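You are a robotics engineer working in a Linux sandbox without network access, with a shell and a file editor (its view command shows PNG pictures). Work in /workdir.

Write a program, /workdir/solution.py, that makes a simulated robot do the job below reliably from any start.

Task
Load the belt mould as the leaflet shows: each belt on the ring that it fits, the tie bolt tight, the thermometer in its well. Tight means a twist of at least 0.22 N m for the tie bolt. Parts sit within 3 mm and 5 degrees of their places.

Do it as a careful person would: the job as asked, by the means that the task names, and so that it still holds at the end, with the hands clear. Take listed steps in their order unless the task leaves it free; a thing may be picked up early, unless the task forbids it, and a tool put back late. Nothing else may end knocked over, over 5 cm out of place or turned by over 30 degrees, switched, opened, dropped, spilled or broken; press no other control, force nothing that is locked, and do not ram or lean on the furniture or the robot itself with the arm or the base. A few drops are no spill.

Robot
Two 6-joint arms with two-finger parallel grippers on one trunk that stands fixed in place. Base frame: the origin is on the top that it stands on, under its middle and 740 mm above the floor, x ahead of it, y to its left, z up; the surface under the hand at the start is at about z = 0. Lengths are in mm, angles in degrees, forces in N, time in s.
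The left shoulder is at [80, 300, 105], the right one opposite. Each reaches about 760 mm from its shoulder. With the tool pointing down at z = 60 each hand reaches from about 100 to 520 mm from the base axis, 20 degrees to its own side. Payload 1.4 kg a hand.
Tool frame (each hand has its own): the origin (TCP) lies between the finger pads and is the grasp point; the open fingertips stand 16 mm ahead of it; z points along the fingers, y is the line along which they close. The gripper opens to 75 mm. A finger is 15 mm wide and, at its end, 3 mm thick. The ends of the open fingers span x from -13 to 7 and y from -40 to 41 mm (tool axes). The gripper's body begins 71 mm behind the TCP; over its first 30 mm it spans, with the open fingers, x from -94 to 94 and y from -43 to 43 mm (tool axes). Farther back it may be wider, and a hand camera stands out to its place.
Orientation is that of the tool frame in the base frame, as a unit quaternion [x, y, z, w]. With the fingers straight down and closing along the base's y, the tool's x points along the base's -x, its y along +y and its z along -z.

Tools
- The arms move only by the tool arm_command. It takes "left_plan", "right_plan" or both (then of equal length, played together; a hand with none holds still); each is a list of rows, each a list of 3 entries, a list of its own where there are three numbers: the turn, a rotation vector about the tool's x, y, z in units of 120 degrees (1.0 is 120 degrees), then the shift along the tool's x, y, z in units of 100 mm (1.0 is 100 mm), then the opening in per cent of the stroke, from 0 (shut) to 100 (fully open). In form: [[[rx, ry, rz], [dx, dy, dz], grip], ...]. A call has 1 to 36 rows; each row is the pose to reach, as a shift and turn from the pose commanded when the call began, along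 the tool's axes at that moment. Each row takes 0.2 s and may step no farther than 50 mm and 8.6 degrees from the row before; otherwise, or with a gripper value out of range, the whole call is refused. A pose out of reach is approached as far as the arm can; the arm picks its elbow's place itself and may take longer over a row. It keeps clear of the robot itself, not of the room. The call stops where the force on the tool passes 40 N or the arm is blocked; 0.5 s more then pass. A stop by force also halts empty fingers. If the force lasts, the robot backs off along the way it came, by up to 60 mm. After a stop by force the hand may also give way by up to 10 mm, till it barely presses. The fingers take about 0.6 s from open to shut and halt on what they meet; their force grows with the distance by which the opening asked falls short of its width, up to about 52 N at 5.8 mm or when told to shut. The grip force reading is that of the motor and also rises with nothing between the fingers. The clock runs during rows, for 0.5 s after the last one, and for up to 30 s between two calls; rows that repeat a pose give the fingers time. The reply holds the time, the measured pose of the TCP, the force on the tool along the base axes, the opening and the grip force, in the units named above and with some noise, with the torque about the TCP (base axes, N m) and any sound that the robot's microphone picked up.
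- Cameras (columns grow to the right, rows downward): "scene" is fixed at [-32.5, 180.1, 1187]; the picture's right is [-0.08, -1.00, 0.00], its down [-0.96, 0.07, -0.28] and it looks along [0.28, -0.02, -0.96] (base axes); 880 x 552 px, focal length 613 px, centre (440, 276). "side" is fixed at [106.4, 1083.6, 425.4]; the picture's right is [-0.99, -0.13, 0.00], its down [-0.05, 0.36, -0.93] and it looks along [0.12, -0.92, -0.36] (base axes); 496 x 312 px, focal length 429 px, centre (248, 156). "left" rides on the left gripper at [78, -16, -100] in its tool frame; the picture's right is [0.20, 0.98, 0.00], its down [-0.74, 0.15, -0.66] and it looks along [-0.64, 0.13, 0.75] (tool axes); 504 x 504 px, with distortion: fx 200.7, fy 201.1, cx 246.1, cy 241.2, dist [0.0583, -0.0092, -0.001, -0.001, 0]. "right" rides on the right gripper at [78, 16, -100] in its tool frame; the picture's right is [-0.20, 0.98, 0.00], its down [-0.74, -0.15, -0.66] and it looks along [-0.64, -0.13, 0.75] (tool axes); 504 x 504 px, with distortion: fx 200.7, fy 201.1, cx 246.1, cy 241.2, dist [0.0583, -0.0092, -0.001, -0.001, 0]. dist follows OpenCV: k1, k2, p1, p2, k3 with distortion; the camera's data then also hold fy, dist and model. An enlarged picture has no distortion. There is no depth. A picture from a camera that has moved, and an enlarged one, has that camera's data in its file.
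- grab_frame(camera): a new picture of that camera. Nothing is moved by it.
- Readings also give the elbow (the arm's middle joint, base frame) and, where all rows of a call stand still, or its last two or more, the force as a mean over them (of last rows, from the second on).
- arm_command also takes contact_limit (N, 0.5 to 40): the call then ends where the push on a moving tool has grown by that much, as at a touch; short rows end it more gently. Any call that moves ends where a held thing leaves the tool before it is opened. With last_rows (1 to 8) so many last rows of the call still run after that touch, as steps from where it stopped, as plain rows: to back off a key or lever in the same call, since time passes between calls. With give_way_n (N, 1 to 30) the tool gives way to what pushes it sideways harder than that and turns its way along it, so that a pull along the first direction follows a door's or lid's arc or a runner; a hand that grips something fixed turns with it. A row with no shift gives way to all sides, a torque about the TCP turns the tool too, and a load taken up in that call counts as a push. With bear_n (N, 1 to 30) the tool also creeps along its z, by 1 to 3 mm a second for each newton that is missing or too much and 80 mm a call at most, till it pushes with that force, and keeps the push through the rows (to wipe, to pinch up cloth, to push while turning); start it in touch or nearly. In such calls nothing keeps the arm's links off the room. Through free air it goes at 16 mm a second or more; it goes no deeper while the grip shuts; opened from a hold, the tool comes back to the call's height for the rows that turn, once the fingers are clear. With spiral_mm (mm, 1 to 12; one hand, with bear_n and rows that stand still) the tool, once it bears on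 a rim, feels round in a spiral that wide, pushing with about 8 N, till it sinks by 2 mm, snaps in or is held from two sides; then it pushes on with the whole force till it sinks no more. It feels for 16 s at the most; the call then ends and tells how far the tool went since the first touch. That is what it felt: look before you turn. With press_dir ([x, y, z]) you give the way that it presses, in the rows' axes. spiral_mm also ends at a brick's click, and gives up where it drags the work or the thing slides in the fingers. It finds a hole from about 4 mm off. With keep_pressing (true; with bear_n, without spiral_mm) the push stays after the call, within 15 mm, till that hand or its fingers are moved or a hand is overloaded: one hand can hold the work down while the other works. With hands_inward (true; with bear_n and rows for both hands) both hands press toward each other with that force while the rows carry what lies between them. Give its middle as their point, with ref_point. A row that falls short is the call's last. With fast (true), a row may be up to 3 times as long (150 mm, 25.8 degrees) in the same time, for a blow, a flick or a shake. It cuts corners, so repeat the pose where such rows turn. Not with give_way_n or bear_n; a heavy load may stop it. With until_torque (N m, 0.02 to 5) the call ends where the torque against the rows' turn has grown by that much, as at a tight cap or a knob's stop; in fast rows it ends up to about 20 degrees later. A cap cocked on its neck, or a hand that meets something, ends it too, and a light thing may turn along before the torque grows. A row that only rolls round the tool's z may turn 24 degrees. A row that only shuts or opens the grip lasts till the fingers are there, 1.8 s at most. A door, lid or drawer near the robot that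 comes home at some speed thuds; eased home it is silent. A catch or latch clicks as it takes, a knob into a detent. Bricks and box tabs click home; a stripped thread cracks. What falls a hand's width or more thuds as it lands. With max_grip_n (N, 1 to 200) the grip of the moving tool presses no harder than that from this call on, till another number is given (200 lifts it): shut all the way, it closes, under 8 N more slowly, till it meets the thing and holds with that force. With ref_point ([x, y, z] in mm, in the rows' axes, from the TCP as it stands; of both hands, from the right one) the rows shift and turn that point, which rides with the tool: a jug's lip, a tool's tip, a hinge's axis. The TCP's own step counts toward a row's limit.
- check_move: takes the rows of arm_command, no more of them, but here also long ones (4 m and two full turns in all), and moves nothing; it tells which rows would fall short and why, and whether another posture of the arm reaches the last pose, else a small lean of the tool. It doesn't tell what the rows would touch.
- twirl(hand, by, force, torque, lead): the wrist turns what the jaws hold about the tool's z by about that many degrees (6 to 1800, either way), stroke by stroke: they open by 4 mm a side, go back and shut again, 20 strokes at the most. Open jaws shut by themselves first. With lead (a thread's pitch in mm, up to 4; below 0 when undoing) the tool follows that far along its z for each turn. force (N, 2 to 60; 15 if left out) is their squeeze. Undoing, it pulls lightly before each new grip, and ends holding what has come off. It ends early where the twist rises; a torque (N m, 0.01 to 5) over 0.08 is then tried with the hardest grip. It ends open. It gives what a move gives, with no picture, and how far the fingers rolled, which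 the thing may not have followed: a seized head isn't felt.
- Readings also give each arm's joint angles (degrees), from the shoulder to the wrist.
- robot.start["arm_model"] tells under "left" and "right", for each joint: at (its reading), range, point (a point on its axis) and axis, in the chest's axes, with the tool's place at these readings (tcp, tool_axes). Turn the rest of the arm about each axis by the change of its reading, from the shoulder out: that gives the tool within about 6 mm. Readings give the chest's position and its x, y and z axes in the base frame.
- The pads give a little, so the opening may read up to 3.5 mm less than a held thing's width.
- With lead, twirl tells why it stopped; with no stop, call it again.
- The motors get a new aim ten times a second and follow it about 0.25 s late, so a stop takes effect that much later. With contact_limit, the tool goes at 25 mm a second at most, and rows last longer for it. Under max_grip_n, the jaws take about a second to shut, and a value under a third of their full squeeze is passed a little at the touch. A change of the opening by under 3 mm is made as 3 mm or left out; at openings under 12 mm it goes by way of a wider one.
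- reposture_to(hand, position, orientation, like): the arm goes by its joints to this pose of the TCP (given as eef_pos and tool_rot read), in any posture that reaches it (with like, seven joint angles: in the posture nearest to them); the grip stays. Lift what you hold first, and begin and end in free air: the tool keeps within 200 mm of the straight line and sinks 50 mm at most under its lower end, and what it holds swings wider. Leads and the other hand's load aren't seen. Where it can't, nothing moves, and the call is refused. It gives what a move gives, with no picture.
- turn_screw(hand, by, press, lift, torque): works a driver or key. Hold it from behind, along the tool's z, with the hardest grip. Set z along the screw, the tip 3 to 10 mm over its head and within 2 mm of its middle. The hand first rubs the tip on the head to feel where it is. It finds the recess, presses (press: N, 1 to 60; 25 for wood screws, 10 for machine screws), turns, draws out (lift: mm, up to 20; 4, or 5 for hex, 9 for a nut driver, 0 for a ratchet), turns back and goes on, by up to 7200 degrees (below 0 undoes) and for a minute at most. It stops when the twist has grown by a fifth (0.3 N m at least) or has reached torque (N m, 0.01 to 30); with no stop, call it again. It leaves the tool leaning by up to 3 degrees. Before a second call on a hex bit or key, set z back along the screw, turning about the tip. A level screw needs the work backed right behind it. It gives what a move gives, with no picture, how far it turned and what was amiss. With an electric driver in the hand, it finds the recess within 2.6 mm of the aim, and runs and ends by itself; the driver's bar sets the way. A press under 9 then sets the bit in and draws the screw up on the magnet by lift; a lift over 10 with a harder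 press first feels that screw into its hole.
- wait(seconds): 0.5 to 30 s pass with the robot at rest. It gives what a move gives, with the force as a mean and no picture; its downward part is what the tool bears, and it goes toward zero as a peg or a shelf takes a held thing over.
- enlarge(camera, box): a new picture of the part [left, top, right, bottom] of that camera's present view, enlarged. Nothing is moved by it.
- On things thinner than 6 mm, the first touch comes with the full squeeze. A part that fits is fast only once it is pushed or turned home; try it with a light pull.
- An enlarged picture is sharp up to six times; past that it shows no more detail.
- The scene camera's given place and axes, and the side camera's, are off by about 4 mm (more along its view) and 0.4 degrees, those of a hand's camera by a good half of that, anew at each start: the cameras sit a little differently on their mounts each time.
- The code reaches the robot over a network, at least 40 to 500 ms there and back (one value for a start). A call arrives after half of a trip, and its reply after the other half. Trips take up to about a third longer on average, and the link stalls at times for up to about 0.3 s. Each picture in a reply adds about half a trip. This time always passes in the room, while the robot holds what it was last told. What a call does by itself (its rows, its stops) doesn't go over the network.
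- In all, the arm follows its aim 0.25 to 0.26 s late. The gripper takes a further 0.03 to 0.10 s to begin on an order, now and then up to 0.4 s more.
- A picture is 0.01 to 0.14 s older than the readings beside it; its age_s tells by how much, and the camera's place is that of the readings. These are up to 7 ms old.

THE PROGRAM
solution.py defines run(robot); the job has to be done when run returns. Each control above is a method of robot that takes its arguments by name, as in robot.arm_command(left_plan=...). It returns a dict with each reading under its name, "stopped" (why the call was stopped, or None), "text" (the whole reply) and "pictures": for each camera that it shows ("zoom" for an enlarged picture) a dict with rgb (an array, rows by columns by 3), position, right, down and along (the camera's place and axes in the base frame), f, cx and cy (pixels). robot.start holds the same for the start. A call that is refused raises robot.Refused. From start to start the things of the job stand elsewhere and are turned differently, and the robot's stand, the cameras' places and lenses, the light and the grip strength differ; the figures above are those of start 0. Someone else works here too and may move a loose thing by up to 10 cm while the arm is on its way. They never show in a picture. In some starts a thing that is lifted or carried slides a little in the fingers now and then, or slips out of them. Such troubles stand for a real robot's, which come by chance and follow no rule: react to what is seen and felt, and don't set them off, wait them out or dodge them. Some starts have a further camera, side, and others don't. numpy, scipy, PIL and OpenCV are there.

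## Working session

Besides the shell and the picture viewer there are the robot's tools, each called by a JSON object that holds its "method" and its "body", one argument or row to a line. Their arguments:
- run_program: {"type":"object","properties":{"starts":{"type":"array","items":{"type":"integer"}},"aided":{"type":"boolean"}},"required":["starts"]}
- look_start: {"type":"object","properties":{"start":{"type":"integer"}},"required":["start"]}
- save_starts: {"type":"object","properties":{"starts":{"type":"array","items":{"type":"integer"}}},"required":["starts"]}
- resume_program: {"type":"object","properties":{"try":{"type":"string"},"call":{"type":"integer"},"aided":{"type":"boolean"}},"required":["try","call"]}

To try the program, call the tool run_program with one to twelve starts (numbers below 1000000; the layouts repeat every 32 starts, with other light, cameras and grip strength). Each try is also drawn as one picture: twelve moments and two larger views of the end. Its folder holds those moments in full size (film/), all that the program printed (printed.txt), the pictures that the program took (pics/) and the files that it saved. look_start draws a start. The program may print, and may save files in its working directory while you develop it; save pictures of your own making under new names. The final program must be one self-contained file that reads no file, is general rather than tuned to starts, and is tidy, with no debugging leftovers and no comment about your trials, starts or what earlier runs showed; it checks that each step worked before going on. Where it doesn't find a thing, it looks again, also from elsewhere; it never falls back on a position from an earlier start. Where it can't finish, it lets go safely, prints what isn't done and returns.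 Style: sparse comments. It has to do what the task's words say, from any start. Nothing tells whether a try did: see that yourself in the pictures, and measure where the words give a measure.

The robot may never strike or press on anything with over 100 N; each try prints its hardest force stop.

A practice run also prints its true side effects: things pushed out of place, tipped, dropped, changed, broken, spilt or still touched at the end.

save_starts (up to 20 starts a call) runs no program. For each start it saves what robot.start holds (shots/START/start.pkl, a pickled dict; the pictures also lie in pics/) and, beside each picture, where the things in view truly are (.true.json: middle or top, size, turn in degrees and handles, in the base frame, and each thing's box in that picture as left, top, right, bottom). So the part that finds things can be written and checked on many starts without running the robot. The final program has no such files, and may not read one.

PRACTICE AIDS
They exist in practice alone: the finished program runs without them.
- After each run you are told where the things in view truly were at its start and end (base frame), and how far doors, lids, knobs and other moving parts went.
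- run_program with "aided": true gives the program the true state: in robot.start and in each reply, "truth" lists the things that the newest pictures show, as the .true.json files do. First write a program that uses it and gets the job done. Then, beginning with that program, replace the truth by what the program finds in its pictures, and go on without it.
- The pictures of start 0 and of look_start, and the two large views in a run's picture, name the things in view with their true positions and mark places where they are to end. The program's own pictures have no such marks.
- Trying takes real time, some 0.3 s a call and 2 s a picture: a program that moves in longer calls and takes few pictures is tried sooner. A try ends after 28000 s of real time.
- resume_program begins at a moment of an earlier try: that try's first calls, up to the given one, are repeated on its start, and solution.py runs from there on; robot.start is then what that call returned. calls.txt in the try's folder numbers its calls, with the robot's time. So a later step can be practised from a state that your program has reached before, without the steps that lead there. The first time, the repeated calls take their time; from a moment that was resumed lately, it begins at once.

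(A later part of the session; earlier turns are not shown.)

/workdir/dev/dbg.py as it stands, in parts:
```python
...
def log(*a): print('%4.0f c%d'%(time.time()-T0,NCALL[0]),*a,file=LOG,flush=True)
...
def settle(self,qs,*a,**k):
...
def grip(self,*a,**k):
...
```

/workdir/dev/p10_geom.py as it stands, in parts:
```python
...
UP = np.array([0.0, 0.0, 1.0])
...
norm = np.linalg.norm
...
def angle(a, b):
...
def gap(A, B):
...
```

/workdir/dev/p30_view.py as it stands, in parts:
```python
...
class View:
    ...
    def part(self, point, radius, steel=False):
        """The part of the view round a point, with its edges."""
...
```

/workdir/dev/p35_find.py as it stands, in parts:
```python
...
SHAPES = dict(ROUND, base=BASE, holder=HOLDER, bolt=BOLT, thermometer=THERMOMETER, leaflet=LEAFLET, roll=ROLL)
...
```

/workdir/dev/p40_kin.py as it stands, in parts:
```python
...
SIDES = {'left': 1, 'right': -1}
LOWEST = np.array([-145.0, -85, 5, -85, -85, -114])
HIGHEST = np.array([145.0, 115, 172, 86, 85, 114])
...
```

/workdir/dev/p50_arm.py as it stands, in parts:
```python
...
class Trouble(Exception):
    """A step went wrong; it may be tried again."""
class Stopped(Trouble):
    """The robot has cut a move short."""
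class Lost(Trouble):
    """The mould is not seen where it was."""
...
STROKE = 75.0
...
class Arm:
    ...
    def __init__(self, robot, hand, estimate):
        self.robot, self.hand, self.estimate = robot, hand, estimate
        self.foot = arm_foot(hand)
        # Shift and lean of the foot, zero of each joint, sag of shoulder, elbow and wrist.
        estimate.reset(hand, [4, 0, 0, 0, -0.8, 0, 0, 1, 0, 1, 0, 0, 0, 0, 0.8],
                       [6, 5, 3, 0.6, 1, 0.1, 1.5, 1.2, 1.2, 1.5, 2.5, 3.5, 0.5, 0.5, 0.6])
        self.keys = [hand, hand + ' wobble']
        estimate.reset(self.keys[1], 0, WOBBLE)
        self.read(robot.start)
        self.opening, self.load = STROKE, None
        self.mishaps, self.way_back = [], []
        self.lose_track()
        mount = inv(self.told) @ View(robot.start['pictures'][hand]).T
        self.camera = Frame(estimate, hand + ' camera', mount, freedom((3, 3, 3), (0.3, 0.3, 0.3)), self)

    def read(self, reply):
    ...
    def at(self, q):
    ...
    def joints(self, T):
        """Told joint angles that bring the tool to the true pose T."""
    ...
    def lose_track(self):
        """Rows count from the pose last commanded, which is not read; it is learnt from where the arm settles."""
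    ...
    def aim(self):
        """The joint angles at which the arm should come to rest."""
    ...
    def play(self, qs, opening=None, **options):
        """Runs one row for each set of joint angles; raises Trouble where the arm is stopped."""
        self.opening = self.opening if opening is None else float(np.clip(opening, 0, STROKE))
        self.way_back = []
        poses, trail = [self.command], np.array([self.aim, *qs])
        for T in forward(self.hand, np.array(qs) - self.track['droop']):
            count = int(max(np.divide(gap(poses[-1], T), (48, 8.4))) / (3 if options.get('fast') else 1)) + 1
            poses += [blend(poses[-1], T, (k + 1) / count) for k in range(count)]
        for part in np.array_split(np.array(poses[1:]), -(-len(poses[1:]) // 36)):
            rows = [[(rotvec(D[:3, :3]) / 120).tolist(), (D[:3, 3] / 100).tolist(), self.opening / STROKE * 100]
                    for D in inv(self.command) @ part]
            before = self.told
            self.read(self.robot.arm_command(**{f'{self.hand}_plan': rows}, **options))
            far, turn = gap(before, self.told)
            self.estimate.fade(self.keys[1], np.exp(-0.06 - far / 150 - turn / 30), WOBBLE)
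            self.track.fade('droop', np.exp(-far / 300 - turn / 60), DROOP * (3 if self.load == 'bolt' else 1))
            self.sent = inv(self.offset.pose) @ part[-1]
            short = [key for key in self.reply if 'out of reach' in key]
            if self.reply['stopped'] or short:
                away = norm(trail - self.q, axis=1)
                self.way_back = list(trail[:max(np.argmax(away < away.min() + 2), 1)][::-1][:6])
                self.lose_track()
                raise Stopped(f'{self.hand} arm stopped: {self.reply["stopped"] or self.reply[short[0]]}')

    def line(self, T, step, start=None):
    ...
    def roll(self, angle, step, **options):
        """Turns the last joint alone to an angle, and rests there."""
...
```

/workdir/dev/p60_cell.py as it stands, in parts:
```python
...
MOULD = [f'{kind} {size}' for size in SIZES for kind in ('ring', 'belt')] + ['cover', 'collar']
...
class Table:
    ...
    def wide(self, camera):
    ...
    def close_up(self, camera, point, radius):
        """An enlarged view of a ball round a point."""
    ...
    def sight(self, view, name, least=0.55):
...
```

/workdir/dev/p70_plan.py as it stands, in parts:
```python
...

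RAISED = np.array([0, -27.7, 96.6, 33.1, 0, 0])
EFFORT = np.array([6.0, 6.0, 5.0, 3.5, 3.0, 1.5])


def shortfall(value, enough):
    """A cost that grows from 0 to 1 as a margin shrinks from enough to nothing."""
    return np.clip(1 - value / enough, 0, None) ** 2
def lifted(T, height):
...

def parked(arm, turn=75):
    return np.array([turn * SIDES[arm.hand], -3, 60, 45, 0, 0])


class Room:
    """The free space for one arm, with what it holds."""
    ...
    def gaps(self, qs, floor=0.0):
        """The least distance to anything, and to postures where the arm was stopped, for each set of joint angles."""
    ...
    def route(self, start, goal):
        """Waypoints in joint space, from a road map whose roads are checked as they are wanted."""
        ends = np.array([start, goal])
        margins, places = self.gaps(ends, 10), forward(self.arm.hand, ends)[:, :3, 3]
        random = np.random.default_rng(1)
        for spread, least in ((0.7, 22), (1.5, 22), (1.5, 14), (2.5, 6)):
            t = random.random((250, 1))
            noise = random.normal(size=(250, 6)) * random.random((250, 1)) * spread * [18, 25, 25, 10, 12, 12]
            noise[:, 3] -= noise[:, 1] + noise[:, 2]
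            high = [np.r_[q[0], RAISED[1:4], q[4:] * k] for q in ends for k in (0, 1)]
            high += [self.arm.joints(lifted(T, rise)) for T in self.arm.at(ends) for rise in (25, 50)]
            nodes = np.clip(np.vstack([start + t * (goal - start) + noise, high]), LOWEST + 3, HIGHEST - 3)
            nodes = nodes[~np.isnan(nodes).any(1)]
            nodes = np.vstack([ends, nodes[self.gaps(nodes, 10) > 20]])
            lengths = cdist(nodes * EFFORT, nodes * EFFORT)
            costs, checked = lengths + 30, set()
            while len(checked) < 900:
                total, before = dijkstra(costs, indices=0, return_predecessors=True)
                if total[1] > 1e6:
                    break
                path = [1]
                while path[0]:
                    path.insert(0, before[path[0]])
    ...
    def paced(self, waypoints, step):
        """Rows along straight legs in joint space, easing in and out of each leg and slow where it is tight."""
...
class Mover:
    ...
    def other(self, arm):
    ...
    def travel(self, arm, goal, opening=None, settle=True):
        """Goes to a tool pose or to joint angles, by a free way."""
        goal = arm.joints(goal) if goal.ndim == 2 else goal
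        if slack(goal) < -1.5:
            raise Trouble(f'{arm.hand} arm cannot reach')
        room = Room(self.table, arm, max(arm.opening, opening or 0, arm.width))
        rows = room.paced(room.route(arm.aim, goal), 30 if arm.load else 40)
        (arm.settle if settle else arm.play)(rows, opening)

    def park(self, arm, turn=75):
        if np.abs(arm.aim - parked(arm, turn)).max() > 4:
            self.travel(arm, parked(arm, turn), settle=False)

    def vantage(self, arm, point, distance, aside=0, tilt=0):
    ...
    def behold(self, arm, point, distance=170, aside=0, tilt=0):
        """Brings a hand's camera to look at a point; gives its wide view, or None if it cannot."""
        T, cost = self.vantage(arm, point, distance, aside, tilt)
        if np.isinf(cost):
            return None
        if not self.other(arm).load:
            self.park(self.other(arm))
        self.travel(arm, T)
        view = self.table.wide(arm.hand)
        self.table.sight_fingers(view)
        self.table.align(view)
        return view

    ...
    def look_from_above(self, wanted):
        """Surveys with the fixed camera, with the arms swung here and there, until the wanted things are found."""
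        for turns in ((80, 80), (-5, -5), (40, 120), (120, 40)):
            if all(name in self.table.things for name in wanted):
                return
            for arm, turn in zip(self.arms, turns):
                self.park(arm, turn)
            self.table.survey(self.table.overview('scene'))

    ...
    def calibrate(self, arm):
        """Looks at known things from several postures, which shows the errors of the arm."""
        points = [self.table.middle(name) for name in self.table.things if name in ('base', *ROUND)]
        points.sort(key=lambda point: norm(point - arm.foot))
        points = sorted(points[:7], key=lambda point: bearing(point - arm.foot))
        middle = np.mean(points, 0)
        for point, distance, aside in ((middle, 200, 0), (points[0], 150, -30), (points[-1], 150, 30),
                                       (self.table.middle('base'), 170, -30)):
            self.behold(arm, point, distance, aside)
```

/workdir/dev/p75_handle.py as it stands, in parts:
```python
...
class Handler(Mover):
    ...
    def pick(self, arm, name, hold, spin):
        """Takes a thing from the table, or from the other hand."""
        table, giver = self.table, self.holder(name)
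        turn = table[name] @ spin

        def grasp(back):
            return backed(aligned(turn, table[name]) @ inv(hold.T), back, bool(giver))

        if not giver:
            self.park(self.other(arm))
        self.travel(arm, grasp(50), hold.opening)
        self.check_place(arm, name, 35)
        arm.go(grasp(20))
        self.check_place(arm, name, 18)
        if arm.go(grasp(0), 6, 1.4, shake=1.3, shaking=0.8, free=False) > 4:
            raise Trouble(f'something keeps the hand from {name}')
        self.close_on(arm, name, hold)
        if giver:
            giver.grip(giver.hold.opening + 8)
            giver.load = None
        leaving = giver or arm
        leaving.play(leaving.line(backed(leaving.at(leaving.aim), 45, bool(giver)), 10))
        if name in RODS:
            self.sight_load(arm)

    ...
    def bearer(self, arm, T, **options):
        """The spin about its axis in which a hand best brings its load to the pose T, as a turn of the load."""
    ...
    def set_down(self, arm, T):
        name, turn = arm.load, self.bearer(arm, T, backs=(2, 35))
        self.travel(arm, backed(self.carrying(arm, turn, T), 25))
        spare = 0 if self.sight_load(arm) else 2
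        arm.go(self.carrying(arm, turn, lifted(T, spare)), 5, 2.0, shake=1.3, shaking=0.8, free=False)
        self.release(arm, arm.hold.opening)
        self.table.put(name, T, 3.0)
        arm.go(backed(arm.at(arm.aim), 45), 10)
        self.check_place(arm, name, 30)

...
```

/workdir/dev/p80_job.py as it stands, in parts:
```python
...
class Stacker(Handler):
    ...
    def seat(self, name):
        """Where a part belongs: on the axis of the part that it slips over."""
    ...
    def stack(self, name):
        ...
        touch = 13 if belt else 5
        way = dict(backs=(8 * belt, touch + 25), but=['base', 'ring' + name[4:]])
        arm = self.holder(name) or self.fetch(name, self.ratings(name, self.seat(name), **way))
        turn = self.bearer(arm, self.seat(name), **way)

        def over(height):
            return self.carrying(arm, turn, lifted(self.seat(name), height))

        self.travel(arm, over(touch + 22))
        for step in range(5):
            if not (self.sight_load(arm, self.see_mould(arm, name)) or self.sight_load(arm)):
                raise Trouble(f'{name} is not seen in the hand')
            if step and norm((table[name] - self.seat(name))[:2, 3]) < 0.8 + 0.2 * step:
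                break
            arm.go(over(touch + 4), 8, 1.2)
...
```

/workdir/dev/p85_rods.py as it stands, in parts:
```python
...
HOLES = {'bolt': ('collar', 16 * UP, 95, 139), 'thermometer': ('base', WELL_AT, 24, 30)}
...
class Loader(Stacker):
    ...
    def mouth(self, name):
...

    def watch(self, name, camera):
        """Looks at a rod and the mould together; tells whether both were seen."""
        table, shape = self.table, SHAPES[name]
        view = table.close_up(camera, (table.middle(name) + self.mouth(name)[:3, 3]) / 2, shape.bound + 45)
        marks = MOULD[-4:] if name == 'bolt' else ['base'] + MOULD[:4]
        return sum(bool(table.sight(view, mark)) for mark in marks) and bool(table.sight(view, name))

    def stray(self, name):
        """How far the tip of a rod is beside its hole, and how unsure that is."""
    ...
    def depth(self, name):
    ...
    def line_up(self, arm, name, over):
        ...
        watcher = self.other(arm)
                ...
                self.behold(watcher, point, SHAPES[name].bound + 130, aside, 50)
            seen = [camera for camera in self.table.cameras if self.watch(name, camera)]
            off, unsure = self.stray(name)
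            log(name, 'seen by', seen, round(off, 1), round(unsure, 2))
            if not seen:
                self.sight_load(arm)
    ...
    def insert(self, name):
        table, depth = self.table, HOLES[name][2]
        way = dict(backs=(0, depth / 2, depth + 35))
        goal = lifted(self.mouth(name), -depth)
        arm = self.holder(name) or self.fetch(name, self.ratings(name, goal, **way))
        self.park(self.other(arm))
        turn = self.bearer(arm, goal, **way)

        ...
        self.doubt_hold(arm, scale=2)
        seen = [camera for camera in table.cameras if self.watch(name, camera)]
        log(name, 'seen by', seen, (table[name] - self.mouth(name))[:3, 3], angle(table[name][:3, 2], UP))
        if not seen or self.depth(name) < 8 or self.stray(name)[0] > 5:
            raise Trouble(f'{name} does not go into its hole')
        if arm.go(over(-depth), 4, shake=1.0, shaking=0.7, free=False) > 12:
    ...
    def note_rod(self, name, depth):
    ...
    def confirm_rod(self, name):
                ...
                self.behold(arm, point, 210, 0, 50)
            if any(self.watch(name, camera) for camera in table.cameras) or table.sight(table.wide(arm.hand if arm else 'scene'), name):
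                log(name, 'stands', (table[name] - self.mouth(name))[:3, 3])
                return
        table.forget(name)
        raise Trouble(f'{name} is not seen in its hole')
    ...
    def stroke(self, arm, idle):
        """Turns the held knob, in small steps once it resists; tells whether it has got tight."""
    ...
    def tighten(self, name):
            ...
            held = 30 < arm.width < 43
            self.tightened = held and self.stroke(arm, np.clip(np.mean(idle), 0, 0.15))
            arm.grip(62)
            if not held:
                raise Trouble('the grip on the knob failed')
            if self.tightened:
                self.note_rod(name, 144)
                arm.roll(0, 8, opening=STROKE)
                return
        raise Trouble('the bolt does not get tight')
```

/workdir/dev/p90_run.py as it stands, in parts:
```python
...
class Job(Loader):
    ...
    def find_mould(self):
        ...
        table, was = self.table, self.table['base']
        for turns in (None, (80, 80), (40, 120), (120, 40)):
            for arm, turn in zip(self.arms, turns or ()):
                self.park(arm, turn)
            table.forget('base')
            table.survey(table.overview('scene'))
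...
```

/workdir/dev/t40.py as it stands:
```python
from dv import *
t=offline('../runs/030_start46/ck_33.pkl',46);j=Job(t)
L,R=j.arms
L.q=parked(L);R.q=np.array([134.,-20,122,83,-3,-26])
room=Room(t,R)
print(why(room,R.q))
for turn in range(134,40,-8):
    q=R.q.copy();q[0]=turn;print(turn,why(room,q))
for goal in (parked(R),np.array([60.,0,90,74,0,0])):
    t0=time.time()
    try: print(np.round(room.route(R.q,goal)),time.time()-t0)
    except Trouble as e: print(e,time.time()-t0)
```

```bash
cd /workdir && ./lg 032_start80 "see " 676 | grep -v TRUE | head -40; tail -25 runs/032_start80/calls.txt | cut -c1-200
```

```text
c676 thermometer seen by [] 0.6 1.35
c678 settle right 1 err [0.1 -0.4 0.3] 0.2 q [46 -26 145 1 -7 2.] F [-0.2, 0.0, -0.3] w 36.9 dr [-0 0 0.1 0.2 0 0.]
c679 settle left 6 err [-1.6 -0.2 -0.6] 0.2 q [-54 -23 122 35 -2 0.] F [0.7, -0.1, 0.2] w 24.0 dr [-0.1 -0 0 0.1 0.1 -0.2]
c684 thermometer seen by [] 0.5 1.35
c686 settle right 1 err [0.8 0.1 -0.3] 0.1 q [46 -26 144 1 -7 2.] F [1.2, 1.4, -0.4] w 36.9 dr [-0 0.1 0.1 0.2 0.1 0.]
c686 # thermometer does not come over its hole
c686 >> recover thermometer does not come over its hole 6
c687 grip (0,) {} 36.9 31.5
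c688 settle right 5 err [-0.5 -0.1 0.3] 0.2 q [46 -28 138 9 -7 2.] F [0.0, -0.5, 0.3] w 36.9 dr [-0 0 0.1 0.2 0.1 0.]
c688 >> lay_aside thermometer
c688 >> set_down right [139 113.1 2.1]
c689 # right arm stopped: row 25 (row 25: the arm would meet the other arm; short by 4.0 mm and 1.0 degrees)
c689 >> clear_hands
c689 >> lay_aside thermometer
c689 >> set_down right [139 113.1 2.1]
c690 # right arm stopped: row 26 (row 26: the arm would meet the other arm; short by 10.0 mm and 1.0 degrees)
c690 >> recover right arm stopped: row 26 (row 26: the arm would meet the other arm; short by 10.0 mm and 1.0 degrees) 1
c691 settle left 5 err [-2 0.1 -1.2] 0.4 q [-55 -22 115 42 -2 0.] F [-1.2, -0.3, -1.5] w 24.0 dr [-0.1 -0 0 0.1 0.1 -0.2]
c692 grip (0,) {} 36.7 30.8
c693 >> clear_hands
c693 >> lay_aside thermometer
c693 >> set_down right [139 113.1 2.1]
c694 # right arm stopped: row 9 (row 9: the arm would meet the other arm; short by 6.0 mm and 1.0 degrees)
c694 >> recover right arm stopped: row 9 (row 9: the arm would meet the other arm; short by 6.0 mm and 1.0 degrees) 2
c695 settle left 5 err [-1.2 -0.7 -0.7] 0.4 q [-55 -21 107 48 -2 0.] F [-0.5, 0.6, 0.2] w 24.0 dr [-0.1 -0 0 0.1 0.1 -0.2]
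c696 grip (0,) {} 36.7 31.2
c697 >> lay_aside thermometer
c697 >> set_down right [139 113.1 2.1]
c698 # right arm stopped: row 9 (row 9: the arm would meet the other arm; short by 9.0 mm and 1.0 degrees)
c698 >> recover right arm stopped: row 9 (row 9: the arm would meet the other arm; short by 9.0 mm and 1.0 degrees) 3
c699 grip (0,) {} 36.7 31.0
c700 >> clear_hands
c700 >> lay_aside thermometer
c700 >> set_down right [139 113.1 2.1]
c701 # right arm stopped: row 8 (row 8: the arm would meet the other arm; short by 5.0 mm and 1.0 degrees)
c701 >> recover right arm stopped: row 8 (row 8: the arm would meet the other arm; short by 5.0 mm and 1.0 degrees) 4
c702 grip (0,) {} 36.7 31.3
c703 >> lay_aside thermometer
c703 >> set_down right [138.7 -22.8 2.1]
c704 # right arm stopped: row 22 (row 22: the arm would meet the other arm; short by 3.0 mm and 2.0 degrees)
682 1963.2 s enlarge
683 1964.2 s enlarge
684 1965.4 s enlarge
685 1966.0 s enlarge
686 1970.1 s arm_command
687 1971.4 s arm_command
688 1976.1 s arm_command
689 1983.5 s arm_command
690 1990.3 s arm_command
691 1995.0 s arm_command
692 1996.3 s arm_command
693 1998.2 s arm_command
694 2001.8 s arm_command
695 2006.4 s arm_command
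696 2007.7 s arm_command
697 2009.6 s arm_command
698 2013.2 s arm_command
699 2014.5 s arm_command
700 2016.3 s arm_command
701 2019.6 s arm_command
702 2020.9 s arm_command
703 2022.8 s arm_command
704 2028.9 s arm_command
705 2030.2 s arm_command
706 2031.1 s arm_command
```

```bash
cd /workdir && ./vv 032_start80 800 2 f10 f11; ls runs/032_start80/film runs/032_start80/pics | tail -22; grep -h "would meet\|can't take" runs/032_*/log.txt | grep "#" | cut -c1-150 | sed 's/^ *[0-9]* //' | sort | uniq -c | sort -rn | head -30
```

```text
733_zoom.json
733_zoom.png
734_zoom.json
734_zoom.png
735_zoom.json
735_zoom.png
736_zoom.json
736_zoom.png
737_zoom.json
737_zoom.png
740_left.json
740_left.png
741_zoom.json
741_zoom.png
742_zoom.json
742_zoom.png
743_zoom.json
743_zoom.png
744_zoom.json
744_zoom.png
745_zoom.json
745_zoom.png
      1 c706 # left arm stopped: row 1 (row 1: the arm would meet the other arm; short by 11.0 mm and 1.0 degrees)
      1 c705 # left arm stopped: row 3 (row 3: the arm would meet the other arm; short by 4.0 mm and 0.0 degrees)
      1 c704 # right arm stopped: row 22 (row 22: the arm would meet the other arm; short by 3.0 mm and 2.0 degrees)
      1 c701 # right arm stopped: row 8 (row 8: the arm would meet the other arm; short by 5.0 mm and 1.0 degrees)
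      1 c698 # right arm stopped: row 9 (row 9: the arm would meet the other arm; short by 9.0 mm and 1.0 degrees)
      1 c694 # right arm stopped: row 9 (row 9: the arm would meet the other arm; short by 6.0 mm and 1.0 degrees)
      1 c690 # right arm stopped: row 26 (row 26: the arm would meet the other arm; short by 10.0 mm and 1.0 degrees)
      1 c689 # right arm stopped: row 25 (row 25: the arm would meet the other arm; short by 4.0 mm and 1.0 degrees)
      1 c452 # right arm stopped: row 1 (row 1: the arm can't take that pose from this posture; short by 0.0 mm and 4.0 degrees)
```

```bash
cd /workdir && ./lg 032_start80 "see " 440 | head -22; grep -h "twist" runs/032_*/log.txt | awk '{print $5}' | sort -n | tail -5
```

```text
c440 twist 0 98.9 0.13 33.8 lag 1.0 tcp 0.1 [-0.21, -0.7, -0.06]
c441 grip (62,) {} 61.9 0.0
c442 idle -0.08 lag -0.4
c443 settle right 1 err [-0.5 -0.3 0.3] 0.1 q [51 27 69 84 -2 -102.] F [0.0, 0.1, -0.7] w 61.9 dr [0 -0 0 0 0 -0.]
c444 grip (0,) {'max_grip_n': 36} 33.7 33.1
c446 twist 0 -43.5 0.18 33.7 lag 2.6 tcp 0.19 [-0.03, -1.46, 0.18]
c447 twist 0 -37.7 0.28 33.7 lag 2.8 tcp 0.26 [0.46, -0.98, 0.09]
c448 twist 0 -32.1 0.33 33.7 lag 3.2 tcp 0.3 [0.58, -0.65, -0.03]
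c449 twist 0 -26.3 0.33 33.7 lag 3.4 tcp 0.34 [-0.81, -2.79, -0.02]
c450 twist 0 -20.5 0.4 33.7 lag 3.6 tcp 0.39 [-0.8, -3.02, 0.04]
c451 twist 0 -14.9 0.48 33.7 lag 4.0 tcp 0.47 [-1.74, -4.42, -0.07]
c452 # right arm stopped: row 1 (row 1: the arm can't take that pose from this posture; short by 0.0 mm and 4.0 degrees)
c452 >> recover right arm stopped: row 1 (row 1: the arm can't take that pose from this posture; short by 0.0 mm and 4.0 degrees) 1
c453 checkpoint 453
c453 >> insert thermometer
c453 plan thermometer 0.5s direct [0.5 0.1] stations 40
c453 pick thermometer right axis [1 0 0.] at [-23.5 0 8.]
c454 TRUE largest mould 0 [305 -1 31.] -> [306 -19 31.] tilt 0
c454 TRUE uncured belt 60 [305 -1 32.] -> [306 -20 32.] tilt 0
c454 TRUE large mould ri 0 [305 -1 52.] -> [306 -20 52.] tilt 0
c454 TRUE uncured belt 54 [306 -1 53.] -> [306 -20 53.] tilt 0
c454 TRUE medium mould r 0 [305 -1 73.] -> [306 -20 73.] tilt 0
99.6
99.6
99.7
99.7
99.7
```

```bash
cd /workdir && for s in 75 79 51; do echo == $s; n=$(grep -n "left the tool\|slipped" runs/032_start$s/log.txt | head -1 | cut -d: -f1); sed -n "$((n-14)),$((n+14))p" runs/032_start$s/log.txt | grep -v "see .* OK" | cut -c6-200 | sed 's/  */ /g'; done
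```

```text
== 75
c120 belt 54 right off [ 0.1 0.3 -0.5] 0.3
c120 checkpoint 120
c120 >> stack ring 48
c120 plan ring 48 0.1s direct [0.1 0.2] stations 0
c120 pick ring 48 left axis [-0.2 0. -1. ] at [ 1.6 0. 25.8]
c123 settle left 26 err [-0.1 -0.4 -1.5] 0.3 q [ 7. 47. 48. 77. -8. 56.] F [1.2, 0.1, 0.3] w 53.0 dr [ 0. 0.1 -0. 0.1 0. -0.1]
c125 settle left 2 err [-1.1 -0.4 -1.6] 0.5 q [ 7. 46. 56. 70. -9. 57.] F [-0.6, -0.3, -0.7] w 53.0 dr [ 0. 0.1 0. 0.1 -0. -0. ]
c127 settle left 4 err [-0.1 0.2 1.3] 0.2 q [ 7. 46. 60. 66. -9. 57.] F [-2.2, -0.5, -0.6] w 53.0 dr [ 0. 0.1 0. 0.1 -0. -0. ]
c128 grip (0,) {'max_grip_n': 30} 38.8 28.0
c129 # left arm stopped: stopped in row 5 (left hand): the held thing left the tool; the commanded pose is now the measured one
c129 >> recover left arm stopped: stopped in row 5 (left hand): the held thing left the tool; the commanded pose is now the measured one 1
c130 grip (0,) {} 0.0 27.6
c130 # ring 48 has slipped out of the hand
c130 >> recover ring 48 has slipped out of the hand 2
c131 grip (20.0,) {} 19.9 0.1
c132 grip (26.7,) {} 26.6 0.1
c132 checkpoint 132
c132 >> look_from_above ['ring 48']
c144 survey scene 1s [('ring 48', array([522., 362., 13.]))] missing []
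c144 >> look_around ['ring 48']
c144 >> stack ring 48
c144 plan ring 48 0.1s direct [0.1 0.1] stations 0
c144 pick ring 48 left axis [-0.2 0. -1. ] at [ 1.6 0. 25.8]
== 79
c317 belt 36 right off [ 1.5 0.6 -0.5] 0.3
c317 checkpoint 317
c317 >> stack cover
c317 plan cover 0.0s direct [0.5 0.5] stations 0
c317 pick cover left axis [-0.3 0. -1. ] at [ 1.5 0. 19.1]
c319 settle left 18 err [-0.1 0.5 0.5] 0.1 q [16. 23. 89. 55. 1. -3.] F [-1.0, 0.5, -0.5] w 49.9 dr [ 0. -0. -0. 0. -0.1 0.2]
c321 settle left 3 err [ 0.2 -0.2 -1.1] 0.3 q [16. 25. 94. 49. 1. -3.] F [0.8, 0.4, 0.0] w 49.9 dr [ 0. 0.1 -0. 0.1 -0. 0.1]
c323 settle left 4 err [ 0.7 -0.5 0.4] 0.1 q [16. 26. 97. 45. 1. -3.] F [0.4, -1.2, 0.3] w 49.9 dr [ 0. 0.1 -0. 0.1 -0. 0.1]
c324 grip (0,) {'max_grip_n': 30} 37.4 28.2
c325 TRUE mould cover 0 [431. 410. 10.] -> [427. 409. 10.] tilt 0
c325 # left arm stopped: stopped in row 5 (left hand): the held thing left the tool; the commanded pose is now the measured one
c325 >> recover left arm stopped: stopped in row 5 (left hand): the held thing left the tool; the commanded pose is now the measured one 1
c326 grip (0,) {} 0.0 44.4
c326 # cover has slipped out of the hand
c326 >> recover cover has slipped out of the hand 2
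c327 grip (20.0,) {} 19.8 0.1
c328 grip (28.0,) {} 28.2 0.0
c328 checkpoint 328
c328 >> look_from_above ['cover']
c340 survey scene 1s [('cover', array([434., 404., 10.]))] missing []
c340 >> look_around ['cover']
c340 >> stack cover
c340 plan cover 0.0s direct [0.5 0.6] stations 0
c340 pick cover left axis [-0.3 0. -1. ] at [ 1.5 0. 19.1]
== 51
c114 checkpoint 114
c114 >> stack ring 48
c114 plan ring 48 0.0s direct [0.1 0.4] stations 0
c114 pick ring 48 left axis [-0.2 0. -1. ] at [ 1.6 0. 25.8]
c116 settle left 17 err [ 0.9 -0.5 2. ] 0.2 q [28. 46. 51. 76. 3. -2.] F [2.0, 1.7, 1.0] w 51.8 dr [-0. -0. -0.1 0.1 -0.1 -0.1]
c118 settle left 3 err [ 0.9 -0. 1.9] 0.3 q [28. 45. 59. 68. 3. -2.] F [0.2, -0.7, -0.1] w 51.8 dr [-0. -0. -0.1 0.1 -0.1 -0.1]
c120 settle left 4 err [-1.2 -0.9 -1. ] 0.4 q [28. 45. 64. 64. 3. -2.] F [-1.1, 0.0, -0.2] w 51.8 dr [-0. -0. -0.1 0.1 -0.1 -0.1]
c121 settle left 1 err [-0.4 1.3 -0.1] 0.2 q [28. 46. 63. 64. 3. -2.] F [5.2, 3.2, 0.5] w 51.8 dr [-0. -0. -0.1 0.1 -0.1 -0.1]
c122 settle left 1 err [-0.6 -0.9 -0.7] 0.2 q [28. 46. 63. 64. 3. -2.] F [-0.1, 0.3, -0.2] w 51.8 dr [-0. -0. -0.1 0.1 -0.1 -0.1]
c123 grip (0,) {'max_grip_n': 30} 38.9 30.7
c124 TRUE medium mould r 0 [452. 525. 13.] -> [452. 525. 53.] tilt 0
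c125 TRUE medium mould r 0 [452. 525. 53.] -> [459. 462. 13.] tilt 0
c125 # left arm stopped: stopped in row 6 (left hand): the held thing left the tool; the commanded pose is now the measured one
c125 >> recover left arm stopped: stopped in row 6 (left hand): the held thing left the tool; the commanded pose is now the measured one 1
c126 grip (0,) {} 0.0 40.6
c126 # ring 48 has slipped out of the hand
c126 >> recover ring 48 has slipped out of the hand 2
c127 grip (20.0,) {} 20.1 0.1
c128 grip (26.6,) {} 26.7 0.0
c128 checkpoint 128
c128 >> look_from_above ['ring 48']
c140 survey scene 1s [('ring 48', array([466., 452., 13.]))] missing []
c140 >> look_around ['ring 48']
c140 >> stack ring 48
c140 plan ring 48 0.0s direct [0.1 0.4] stations 0
c140 pick ring 48 left axis [-0.2 0. -1. ] at [ 1.6 0. 25.8]
```

```bash
cd /workdir && for d in runs/029_* runs/030_* runs/032_*; do grep -B12 "was not where" $d/log.txt | grep "TRUE\|was not where it had been seen$" | grep -v ">>" | head -3 | sed "s|^|${d##*/} |" | cut -c1-150; done; echo; for d in runs/032_*; do echo ${d##*/} $(tr '\n' ';' < $d/printed.txt | cut -c1-250); done
```

```text
029_start35  945 c190   TRUE smallest mould 0 [184. 275.  13.] -> [183. 350.  13.] tilt 0
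029_start35  952 c192 # stack ring 36: ring 36 was not where it had been seen
029_start39  581 c138   TRUE uncured belt 48 [369. -84.   6.] -> [ 397. -130.    6.] tilt 0
029_start39  586 c140 # stack belt 48: belt 48 was not where it had been seen
030_start36  591 c128   TRUE medium mould r 0 [417. 432.  13.] -> [384. 524.  13.] tilt 0
030_start36  597 c130 # stack ring 48: ring 48 was not where it had been seen
030_start42  257 c60   TRUE largest mould  0 [487. 430.  13.] -> [515. 346.  13.] tilt 0
030_start42  266 c62 # stack ring 60: ring 60 was not where it had been seen
032_start51  698 c199   TRUE uncured belt 42 [394.   7.   6.] -> [373.  57.   6.] tilt 0
032_start51  703 c201 # belt 42 was not where it had been seen
032_start51 1533 c395   TRUE smallest mould 0 [305. 200. 115.] -> [389. -20. 115.] tilt 0
032_start53  270 c86   TRUE largest mould  0 [505. 458.  13.] -> [486. 549.  13.] tilt 0
032_start53  276 c88 # ring 60 was not where it had been seen
032_start54 1387 c356 # thermometer was not where it had been seen
032_start73 1475 c358 # thermometer was not where it had been seen
032_start75  210 c55   TRUE uncured belt 60 [ 440. -357.    6.] -> [ 409. -439.    6.] tilt 0
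032_start75  216 c57 # belt 60 was not where it had been seen
032_start79  421 c131   TRUE large mould ri 0 [468. 111.  13.] -> [515.  60.  13.] tilt 0
032_start79  426 c133 # ring 54 was not where it had been seen
032_start80 3197 c600   TRUE dial thermomet 0 [148.  19.  55.] -> [150.   7.  36.] tilt 4
032_start80 3204 c601   TRUE dial thermomet 0 [150.   7.  36.] -> [152.   4.  36.] tilt 4
032_start80 3214 c603   TRUE dial thermomet 0 [153.   5.  37.] -> [205. -97.  34.] tilt 180

032_start51 left arm stopped: stopped in row 6 (left hand): the held thing left the tool; the commanded pose is now the measured one;ring 48 has slipped out of the hand;belt 42 was not where it had been seen;thermometer was not where it had been seen;left arm st
032_start52 The mould is loaded.;
032_start53 ring 60 was not where it had been seen;The mould is loaded.;
032_start54 thermometer was not where it had been seen;The mould is loaded.;
032_start72 The mould is loaded.;
032_start73 thermometer was not where it had been seen;The mould is loaded.;
032_start75 belt 60 was not where it had been seen;left arm stopped: stopped in row 5 (left hand): the held thing left the tool; the commanded pose is now the measured one;ring 48 has slipped out of the hand;The mould is loaded.;
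032_start77 bolt does not go into its hole;The mould is loaded.;
032_start78 no free way for the right arm;no free way for the right arm;no free way for the right arm;no free way for the right arm;no free way for the right arm;no free way for the right arm;no free way for the right arm;no free way for the right arm;no free wa
032_start79 ring 54 was not where it had been seen;left arm stopped: stopped in row 5 (left hand): the held thing left the tool; the commanded pose is now the measured one;cover has slipped out of the hand;The mould is loaded.;
032_start80 right arm stopped: row 1 (row 1: the arm can't take that pose from this posture; short by 0.0 mm and 4.0 degrees);right arm stopped: stopped in row 16 (right hand): the held thing left the tool; the commanded pose is now the measured one;thermometer
032_start82 the mould base is nowhere to be seen;the mould base is nowhere to be seen;the mould base is nowhere to be seen;the mould base is nowhere to be seen;the mould base is nowhere to be seen;the mould base is nowhere to be seen;the mould base is nowhere to
```

```bash
cd /workdir && for s in 54 73; do echo == $s; n=$(grep -n "# thermometer was not" runs/032_start$s/log.txt | head -1 | cut -d: -f1); sed -n "$((n-10)),$((n+12))p" runs/032_start$s/log.txt | cut -c6-200 | sed 's/  */ /g'; done; python summ.py 22 9 | grep -o "dial ther[^;]*"; echo == 77; n=$(grep -n "# bolt does not" runs/032_start77/log.txt | head -1 | cut -d: -f1); sed -n "$((n-45)),$((n+2))p" runs/032_start77/log.txt | cut -c6-200 | sed 's/  */ /g' | grep -v "see .*\(belt\|ring\|cover\)"
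```

```text
== 54
c350 grip (62,) {} 61.9 0.1
c351 checkpoint 351
c351 >> insert thermometer
c351 plan thermometer 0.0s direct [0.1 0. ] stations 0
c351 pick thermometer right axis [-0.6 0. -0.8] at [38.4 0. 55.5]
c354 settle right 24 err [-4.4 2.6 -2. ] 0.5 q [ 30. -1. 126. 49. -29. -103.] F [-0.8, -1.0, -1.4] w 49.8 dr [ 0.1 -0.1 0.1 0.1 0.2 0.4]
c355 see right thermometer no sup 0.16 sh 1.00 moved [ 0.5 -4.5 -1.6] 1.9
c355 see right thermometer no sup 0.30 sh 1.00 moved [ 0.4 -7.7 3. ] 15.1
c356 see right thermometer OK sup 0.70 sh 1.00 moved [ 0. -0. 0.1] 0.2
c356 survey right 1s [('thermometer', array([ 372., -272., 34.]))] missing []
c356 # thermometer was not where it had been seen
c356 >> recover thermometer was not where it had been seen 1
c356 checkpoint 356
c356 >> insert thermometer
c356 plan thermometer 0.5s direct [0.1 0. ] stations 40
c356 pick thermometer right axis [-0. 0. 1.] at [ -1.5 0. -14. ]
c357 settle right 19 err [-1.7 2.3 -1.8] 0.6 q [ 6. 19. 87. 74. -1. -4.] F [1.1, 0.9, 1.0] w 15.8 dr [ 0.1 -0.1 0.1 -0.1 0.3 0.1]
c358 see right thermometer OK sup 0.86 sh 1.00 moved [0.4 0.8 0.2] 0.2
c359 settle right 2 err [-3.3 1.5 -0.6] 0.6 q [ 7. 20. 93. 68. -1. -4.] F [-0.3, -0.6, 0.2] w 15.8 dr [ 0.1 -0.2 0.2 -0.1 0.3 0. ]
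c360 see right thermometer OK sup 0.84 sh 1.00 moved [-0.1 -0.6 0.1] 0.1
c361 settle right 4 err [-2.9 0.7 -0.3] 0.4 q [ 6. 20. 97. 64. -1. -4.] F [-0.9, 0.1, 0.0] w 15.8 dr [ 0.1 -0.2 0.2 -0.1 0.2 0. ]
c362 settle right 1 err [-2.5 2.4 -1. ] 0.5 q [ 6. 21. 96. 64. -1. -4.] F [0.7, 0.0, -0.1] w 15.8 dr [ 0.1 -0.2 0.2 -0.1 0.2 0. ]
c363 settle right 1 err [-3. 2.2 -1.4] 0.5 q [ 6. 21. 96. 64. -1. -4.] F [2.3, -0.2, 0.6] w 15.8 dr [ 0.1 -0.2 0.2 -0.1 0.2 0. ]
== 73
c351 twist 0 -27.3 0.46 33.0 lag 3.3 tcp 0.4 [1.44, 0.36, 0.61]
c352 grip (62,) {} 61.9 0.0
c353 checkpoint 353
c353 >> insert thermometer
c353 plan thermometer 0.7s direct [1.9 0.1] stations 40
c353 pick thermometer left axis [0.7 0. 0.7] at [-17.1 0. -7.6]
c356 settle left 39 err [2.5 0.2 5.3] 0.6 q [-46. 65. 18. 50. -4. 1.] F [-0.6, 0.1, -0.4] w 15.8 dr [ 0. 0. -0.1 0.1 -0. -0.1]
c357 see left thermometer no sup 0.00 sh 0.00 moved [0. 0. 0.] 0.0
c357 see left thermometer no sup 0.08 sh 1.00 moved [ 3.7 12.5 -0.2] 0.1
c358 survey left 1s [] missing ['thermometer']
c358 # thermometer was not where it had been seen
c358 >> recover thermometer was not where it had been seen 1
c358 checkpoint 358
c358 >> look_from_above ['thermometer']
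c370 see scene thermometer OK sup 0.82 sh 1.00 moved [0. 0. 0.] 0.1
c370 survey scene 3s [('thermometer', array([ 459., -111., 34.]))] missing []
c370 >> look_around ['thermometer']
c370 >> insert thermometer
c370 plan thermometer 0.5s direct [1.9 0.1] stations 40
c370 pick thermometer left axis [0.7 0. 0.7] at [-17.1 0. -7.6]
c373 settle left 38 err [ 2. -0.7 1.2] 0.3 q [-45. 34. 73. 26. -5. 2.] F [-2.0, 1.9, -0.4] w 15.8 dr [ 0. 0.1 -0.1 0. -0.1 -0.1]
c374 see left thermometer OK sup 0.82 sh 1.00 moved [0.1 1.2 2. ] 0.3
c375 settle left 2 err [ 1.8 -0.8 -2.6] 0.2 q [-45. 36. 79. 19. -4. 2.] F [-3.5, 3.7, -1.6] w 15.8 dr [ 0. 0.2 -0.2 0.1 -0.1 -0. ]
dial ther 374,-271 z34 y69 t180
dial ther 497,-171 z34 y-39 t180
== 77
c293 see left collar OK sup 0.94 sh 0.99 moved [ 0.1 -0.1 -0.1] 0.0
c293 see left bolt OK sup 0.64 sh 0.89 moved [0.5 0.6 0.6] 0.4
c295 see side collar OK sup 0.80 sh 1.00 moved [-0.1 0.1 -0. ] 0.0
c296 see scene collar OK sup 0.90 sh 0.89 moved [ 0. -0. -0.] 0.0
c296 see scene bolt OK sup 0.56 sh 1.00 moved [-0.5 0.6 0. ] 0.2
c296 bolt seen by ['left', 'scene'] 3.0 0.22
c297 settle right 1 err [-0.1 0.3 1.7] 0.2 q [ 22. 10. 96. 63. 77. 100.] F [1.0, 0.6, -0.5] w 6.6 dr [-0. 0.2 0.2 0.1 -0.8 -0.2]
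c298 settle right 1 err [1. 0.3 0.2] 0.1 q [ 22. 10. 96. 62. 77. 101.] F [1.3, -0.9, -0.3] w 6.6 dr [-0. 0.3 0. 0.1 -0.9 -0.2]
c299 see left collar OK sup 0.94 sh 0.98 moved [ 0.1 0.1 -0.4] 0.0
c299 see left bolt OK sup 0.67 sh 0.99 moved [-0.3 -0.4 0.1] 0.2
c301 see side collar OK sup 0.78 sh 1.00 moved [-0.1 0.1 -0. ] 0.0
c302 see scene collar OK sup 0.89 sh 0.89 moved [ 0. -0. 0.] 0.0
c302 see scene bolt OK sup 0.57 sh 1.00 moved [-0.2 -0.6 -0.2] 0.2
c302 bolt seen by ['left', 'scene'] 0.9 0.2
c303 TRUE tie bolt 0 [306. -3. 244.] -> [305. -3. 219.] tilt 1
c303 settle right 12 err [-0.7 -0.1 -1.1] 0.1 q [ 22. 10. 102. 56. 77. 101.] F [-2.3, 1.1, -3.0] w 6.6 dr [-0. 0.3 0. 0.1 -0.8 -0.2]
c304 see left collar OK sup 0.95 sh 0.85 moved [ 0.3 0.3 -0.3] 0.0
c304 see left bolt OK sup 0.64 sh 0.96 moved [-1.4 3.3 -0.6] 2.6
c306 see side collar OK sup 0.78 sh 0.91 moved [ 0.2 0.1 -0. ] 0.0
c307 see scene collar OK sup 0.80 sh 0.87 moved [ 0.4 -0.1 0.1] 0.0
c307 see scene bolt no sup 0.56 sh 1.00 moved [ 2.5 -4.4 -0.9] 1.6
c307 bolt seen by ['left'] [ -4.6 5.9 -17.7] 2.4550802160191227
c307 # bolt does not go into its hole
c307 >> recover bolt does not go into its hole 1
c308 grip (0,) {} 6.6 50.2
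```

```bash
cd /workdir && cat > dev/ed.py <<'E'
import sys
def sub(f,a,b,n=1):
    import glob
    p=glob.glob(f'/workdir/dev/{f}*.py')[0];s=open(p).read()
    assert s.count(a)>=1,(f,a)
    assert n!=1 or s.count(a)==1,(f,a,s.count(a))
    open(p,'w').write(s.replace(a,b))
E
cd dev && python - <<'E'
from ed import sub
sub('p50','''            short = [key for key in self.reply if 'out of reach' in key]
            if self.reply['stopped'] or short:
                away = norm(trail - self.q, axis=1)
                self.way_back = list(trail[:max(np.argmax(away < away.min() + 2), 1)][::-1][:6])
                self.lose_track()
                raise Stopped(f'{self.hand} arm stopped: {self.reply["stopped"] or self.reply[short[0]]}')
''','''            far, turn = gap(self.told, part[-1])
            short = [value for key, value in self.reply.items() if 'out of reach' in key]
            stopped = self.reply['stopped'] or far > (7 if short else 22) or turn > (6 if short else 15)
            if stopped or short:
                self.lose_track()
            if stopped:
                away = norm(trail - self.q, axis=1)
                self.way_back = list(trail[:max(np.argmax(away < away.min() + 2), 1)][::-1][:6])
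                raise Stopped(f'{self.hand} arm: {self.reply["stopped"] or short or "held back"}')
''')
sub('p50',"raises Trouble where the arm is stopped","raises Stopped where the arm does not get there")
sub('p50',"self.mishaps, self.way_back = [], []","self.mishaps, self.way_back, self.waypoints = [], [], []")
sub('p70','''RAISED = np.array([0, -27.7, 96.6, 33.1, 0, 0])
''','''RAISED = np.array([0, -27.7, 96.6, 33.1, 0, 0])
TUCKED = np.array([0, -42, 92, 82, 0, 0])
PARKED = np.array([75, -3, 60, 45, 0, 0])
# Postures that between them leave all of the table open to the fixed camera.
ASIDE = [PARKED, np.array([125, 30, 18, 80, 0, 0]), np.r_[-5, PARKED[1:]], np.r_[40, PARKED[1:]]]
''')
sub('p70','''def parked(arm, turn=75):
    return np.array([turn * SIDES[arm.hand], -3, 60, 45, 0, 0])
''','''def parked(arm, posture=PARKED):
    return np.r_[posture[0] * SIDES[arm.hand], posture[1:]]
''')
sub('p70','''            high += [self.arm.joints(lifted(T, rise)) for T in self.arm.at(ends) for rise in (25, 50)]
            nodes = np.clip(np.vstack([start + t * (goal - start) + noise, high]), LOWEST + 3, HIGHEST - 3)
            nodes = nodes[~np.isnan(nodes).any(1)]
            nodes = np.vstack([ends, nodes[self.gaps(nodes, 10) > 20]])
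''','''            high += [np.r_[turn, TUCKED[1:]] for turn in np.linspace(start[0], goal[0], 5)]
            high += [self.arm.joints(lifted(T, rise)) for T in self.arm.at(ends) for rise in (25, 50)]
            nodes = np.vstack([start + t * (goal - start) + noise, *high, *self.arm.waypoints[-20:]])
            nodes = np.clip(nodes[~np.isnan(nodes).any(1)], LOWEST + 3, HIGHEST - 3)
            nodes = np.vstack([ends, nodes[self.gaps(nodes, 10) > least - 2]])
''')
sub('p70','''        """Goes to a tool pose or to joint angles, by a free way."""
''','''        """Goes to a tool pose or to joint angles by a free way; the fingers narrow only when they are there."""
''')
sub('p70','''        room = Room(self.table, arm, max(arm.opening, opening or 0, arm.width))
        rows = room.paced(room.route(arm.aim, goal), 30 if arm.load else 40)
        (arm.settle if settle else arm.play)(rows, opening)

    def park(self, arm, turn=75):
        if np.abs(arm.aim - parked(arm, turn)).max() > 4:
            self.travel(arm, parked(arm, turn), settle=False)
''','''        widest = max(arm.opening, opening or 0)
        room = Room(self.table, arm, max(widest, arm.width))
        waypoints = room.route(arm.aim, goal)
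        arm.play(room.paced(waypoints, 30 if arm.load else 40), widest)
        arm.waypoints += waypoints[:-1]
        if settle:
            arm.settle([goal], opening)

    def park(self, arm, posture=PARKED):
        if np.abs(arm.aim - parked(arm, posture)).max() > 4:
            self.travel(arm, parked(arm, posture), settle=False)

    def make_room(self, arm):
        """Takes the other arm out of the way, unless it holds something."""
        if not self.other(arm).load:
            self.park(self.other(arm))
''')
sub('p70','''        if not self.other(arm).load:
            self.park(self.other(arm))
        self.travel(arm, T)
''','''        self.make_room(arm)
        self.travel(arm, T)
''')
sub('p70','''        for turns in ((80, 80), (-5, -5), (40, 120), (120, 40)):
            if all(name in self.table.things for name in wanted):
                return
            for arm, turn in zip(self.arms, turns):
                self.park(arm, turn)
''','''        for posture in ASIDE:
            if all(name in self.table.things for name in wanted):
                return
            for arm in self.arms:
                self.park(arm, posture)
''')
sub('p70','''        points.sort(key=lambda point: norm(point - arm.foot))
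''','''        points.sort(key=lambda point: norm(point - arm.foot) + 1000 * (point[0] < arm.foot[0] + 30))
''')
sub('p75','''        if not giver:
            self.park(self.other(arm))
        self.travel(arm, grasp(50), hold.opening)''','''        self.make_room(arm)
        self.travel(arm, grasp(50), hold.opening)''')
sub('p75','''        name, turn = arm.load, self.bearer(arm, T, backs=(2, 35))
''','''        name, turn = arm.load, self.bearer(arm, T, backs=(2, 35))
        self.make_room(arm)
''')
sub('p80','''        self.travel(arm, over(touch + 22))''','''        self.make_room(arm)
        self.travel(arm, over(touch + 22))''')
sub('p85','''    def watch(self, name, camera):
        """Looks at a rod and the mould together; tells whether both were seen."""
        table, shape = self.table, SHAPES[name]
        view = table.close_up(camera, (table.middle(name) + self.mouth(name)[:3, 3]) / 2, shape.bound + 45)
        marks = MOULD[-4:] if name == 'bolt' else ['base'] + MOULD[:4]
        return sum(bool(table.sight(view, mark)) for mark in marks) and bool(table.sight(view, name))
''','''    def watch(self, name):
        """Looks at a rod and the mould together with every camera; tells whether one saw both."""
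        table, seen = self.table, []
        marks = MOULD[-4:] if name == 'bolt' else ['base'] + MOULD[:4]
        for camera in table.cameras:
            middle = (table.middle(name) + self.mouth(name)[:3, 3]) / 2
            view = table.close_up(camera, middle, SHAPES[name].bound + 45)
            if sum(bool(table.sight(view, mark)) for mark in marks):
                seen.append(bool(table.sight(view, name)))
        if not seen:
            raise Lost('the mould is not where it had been seen')
        return any(seen)
''')
sub('p85','''            seen = [camera for camera in self.table.cameras if self.watch(name, camera)]
            off, unsure = self.stray(name)
            log(name, 'seen by', seen, round(off, 1), round(unsure, 2))
''','''            seen = self.watch(name)
            off, unsure = self.stray(name)
''')
sub('p85','''        self.park(self.other(arm))
        turn = self.bearer(arm, goal, **way)''','''        self.make_room(arm)
        turn = self.bearer(arm, goal, **way)''')
sub('p85','''        seen = [camera for camera in table.cameras if self.watch(name, camera)]
        log(name, 'seen by', seen, (table[name] - self.mouth(name))[:3, 3], angle(table[name][:3, 2], UP))
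        if not seen or self.depth(name) < 8 or self.stray(name)[0] > 5:
''','''        seen = self.watch(name)
        off, unsure = self.stray(name)
        if not seen or self.depth(name) < 8 or off > 4 + 2 * unsure:
''')
sub('p85','''        table, depth = self.table, HOLES[name][2]
''','''        depth = HOLES[name][2]
''')
sub('p85','''            if any(self.watch(name, camera) for camera in table.cameras) or table.sight(table.wide(arm.hand if arm else 'scene'), name):
                log(name, 'stands', (table[name] - self.mouth(name))[:3, 3])
                return
''','''            if self.watch(name) or table.sight(table.wide(arm.hand if arm else 'scene'), name):
                return
''')
sub('p85','''        self.park(self.other(arm))
        above =''','''        self.make_room(arm)
        above =''')
import re,glob
for f in ('p80_job.py','p85_rods.py'):
    s=open(f).read();s=re.sub(r'\n +log\(.*','',s);open(f,'w').write(s)
sub('p85','''            self.tightened = held and self.stroke(arm, np.clip(np.mean(idle), 0, 0.15))
            arm.grip(62)
            if not held:
                raise Trouble('the grip on the knob failed')
            if self.tightened:
                self.note_rod(name, 144)
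                arm.roll(0, 8, opening=STROKE)
                return
''','''            if held and self.stroke(arm, np.clip(np.mean(idle), 0, 0.15)):
                self.tightened = True
                self.note_rod(name, 144)
            arm.grip(62)
            if not held:
                raise Trouble('the grip on the knob failed')
            if self.tightened:
                arm.roll(0, 8, opening=STROKE)
                return
''')
sub('p90','''        for turns in (None, (80, 80), (40, 120), (120, 40)):
            for arm, turn in zip(self.arms, turns or ()):
                self.park(arm, turn)
''','''        for posture in [None, *ASIDE]:
            for arm in self.arms * (posture is not None):
                self.park(arm, posture)
''')
s=open('dbg.py').read()
s+='''
def _after(cls,fn,say):
    f=getattr(cls,fn)
    def g(self,*a,**k):
        r=f(self,*a,**k);log(*say(self,r,*a));return r
    g.__name__=fn;setattr(cls,fn,g)
_after(Job,'watch',lambda j,r,n:(n,'seen',r,(j.table[n]-j.mouth(n))[:3,3],'lean %.1f'%angle(j.table[n][:3,2],UP),'unsure %.2f'%j.stray(n)[1]))
_after(Job,'seated',lambda j,r,a,n:(n,a.hand,'seated',r,(j.table[n]-j.seat(n))[:3,3]))
_after(Arm,'roll',lambda a,r,*x:('twist',a.q[5].round(),round(a.twist,2),a.width,'lag',round(a.aim[5]-a.q[5],1)))
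'''
open('dbg.py','w').write(s)
E
cd .. && ./mk e0 && cd dev && python t40.py | tail -8; grep -n "log(" p*.py; python ../summ.py 25 | cut -c1-500
```

```text
86 ([(21, 'Lathe', 13), (66, 'belt 60', 0), (91, 'holder', 0)], 51, array([21.]))
78 ([(47, 'Lathe', 13), (67, 'belt 60', 0), (90, 'holder', 0)], 51, array([22.]))
70 ([(69, 'belt 60', 0), (76, 'Lathe', 13), (80, 'holder', 43)], 51, array([22.]))
62 ([(68, 'holder', 49), (70, 'belt 60', 0), (101, 'Lathe', 71)], 51, array([22.]))
54 ([(61, 'holder', 51), (72, 'belt 60', 0), (110, 'belt 48', 49)], 51, array([22.]))
46 ([(60, 'holder', 53), (74, 'belt 60', 0), (104, 'leaflet', 43)], 51, array([22.]))
no free way for the right arm 11.458122253417969
no free way for the right arm 6.581977367401123
p30_view.py:19:        red, green, blue = [np.log(c + np.float32(25)) for c in cv2.split(rgb)]
```

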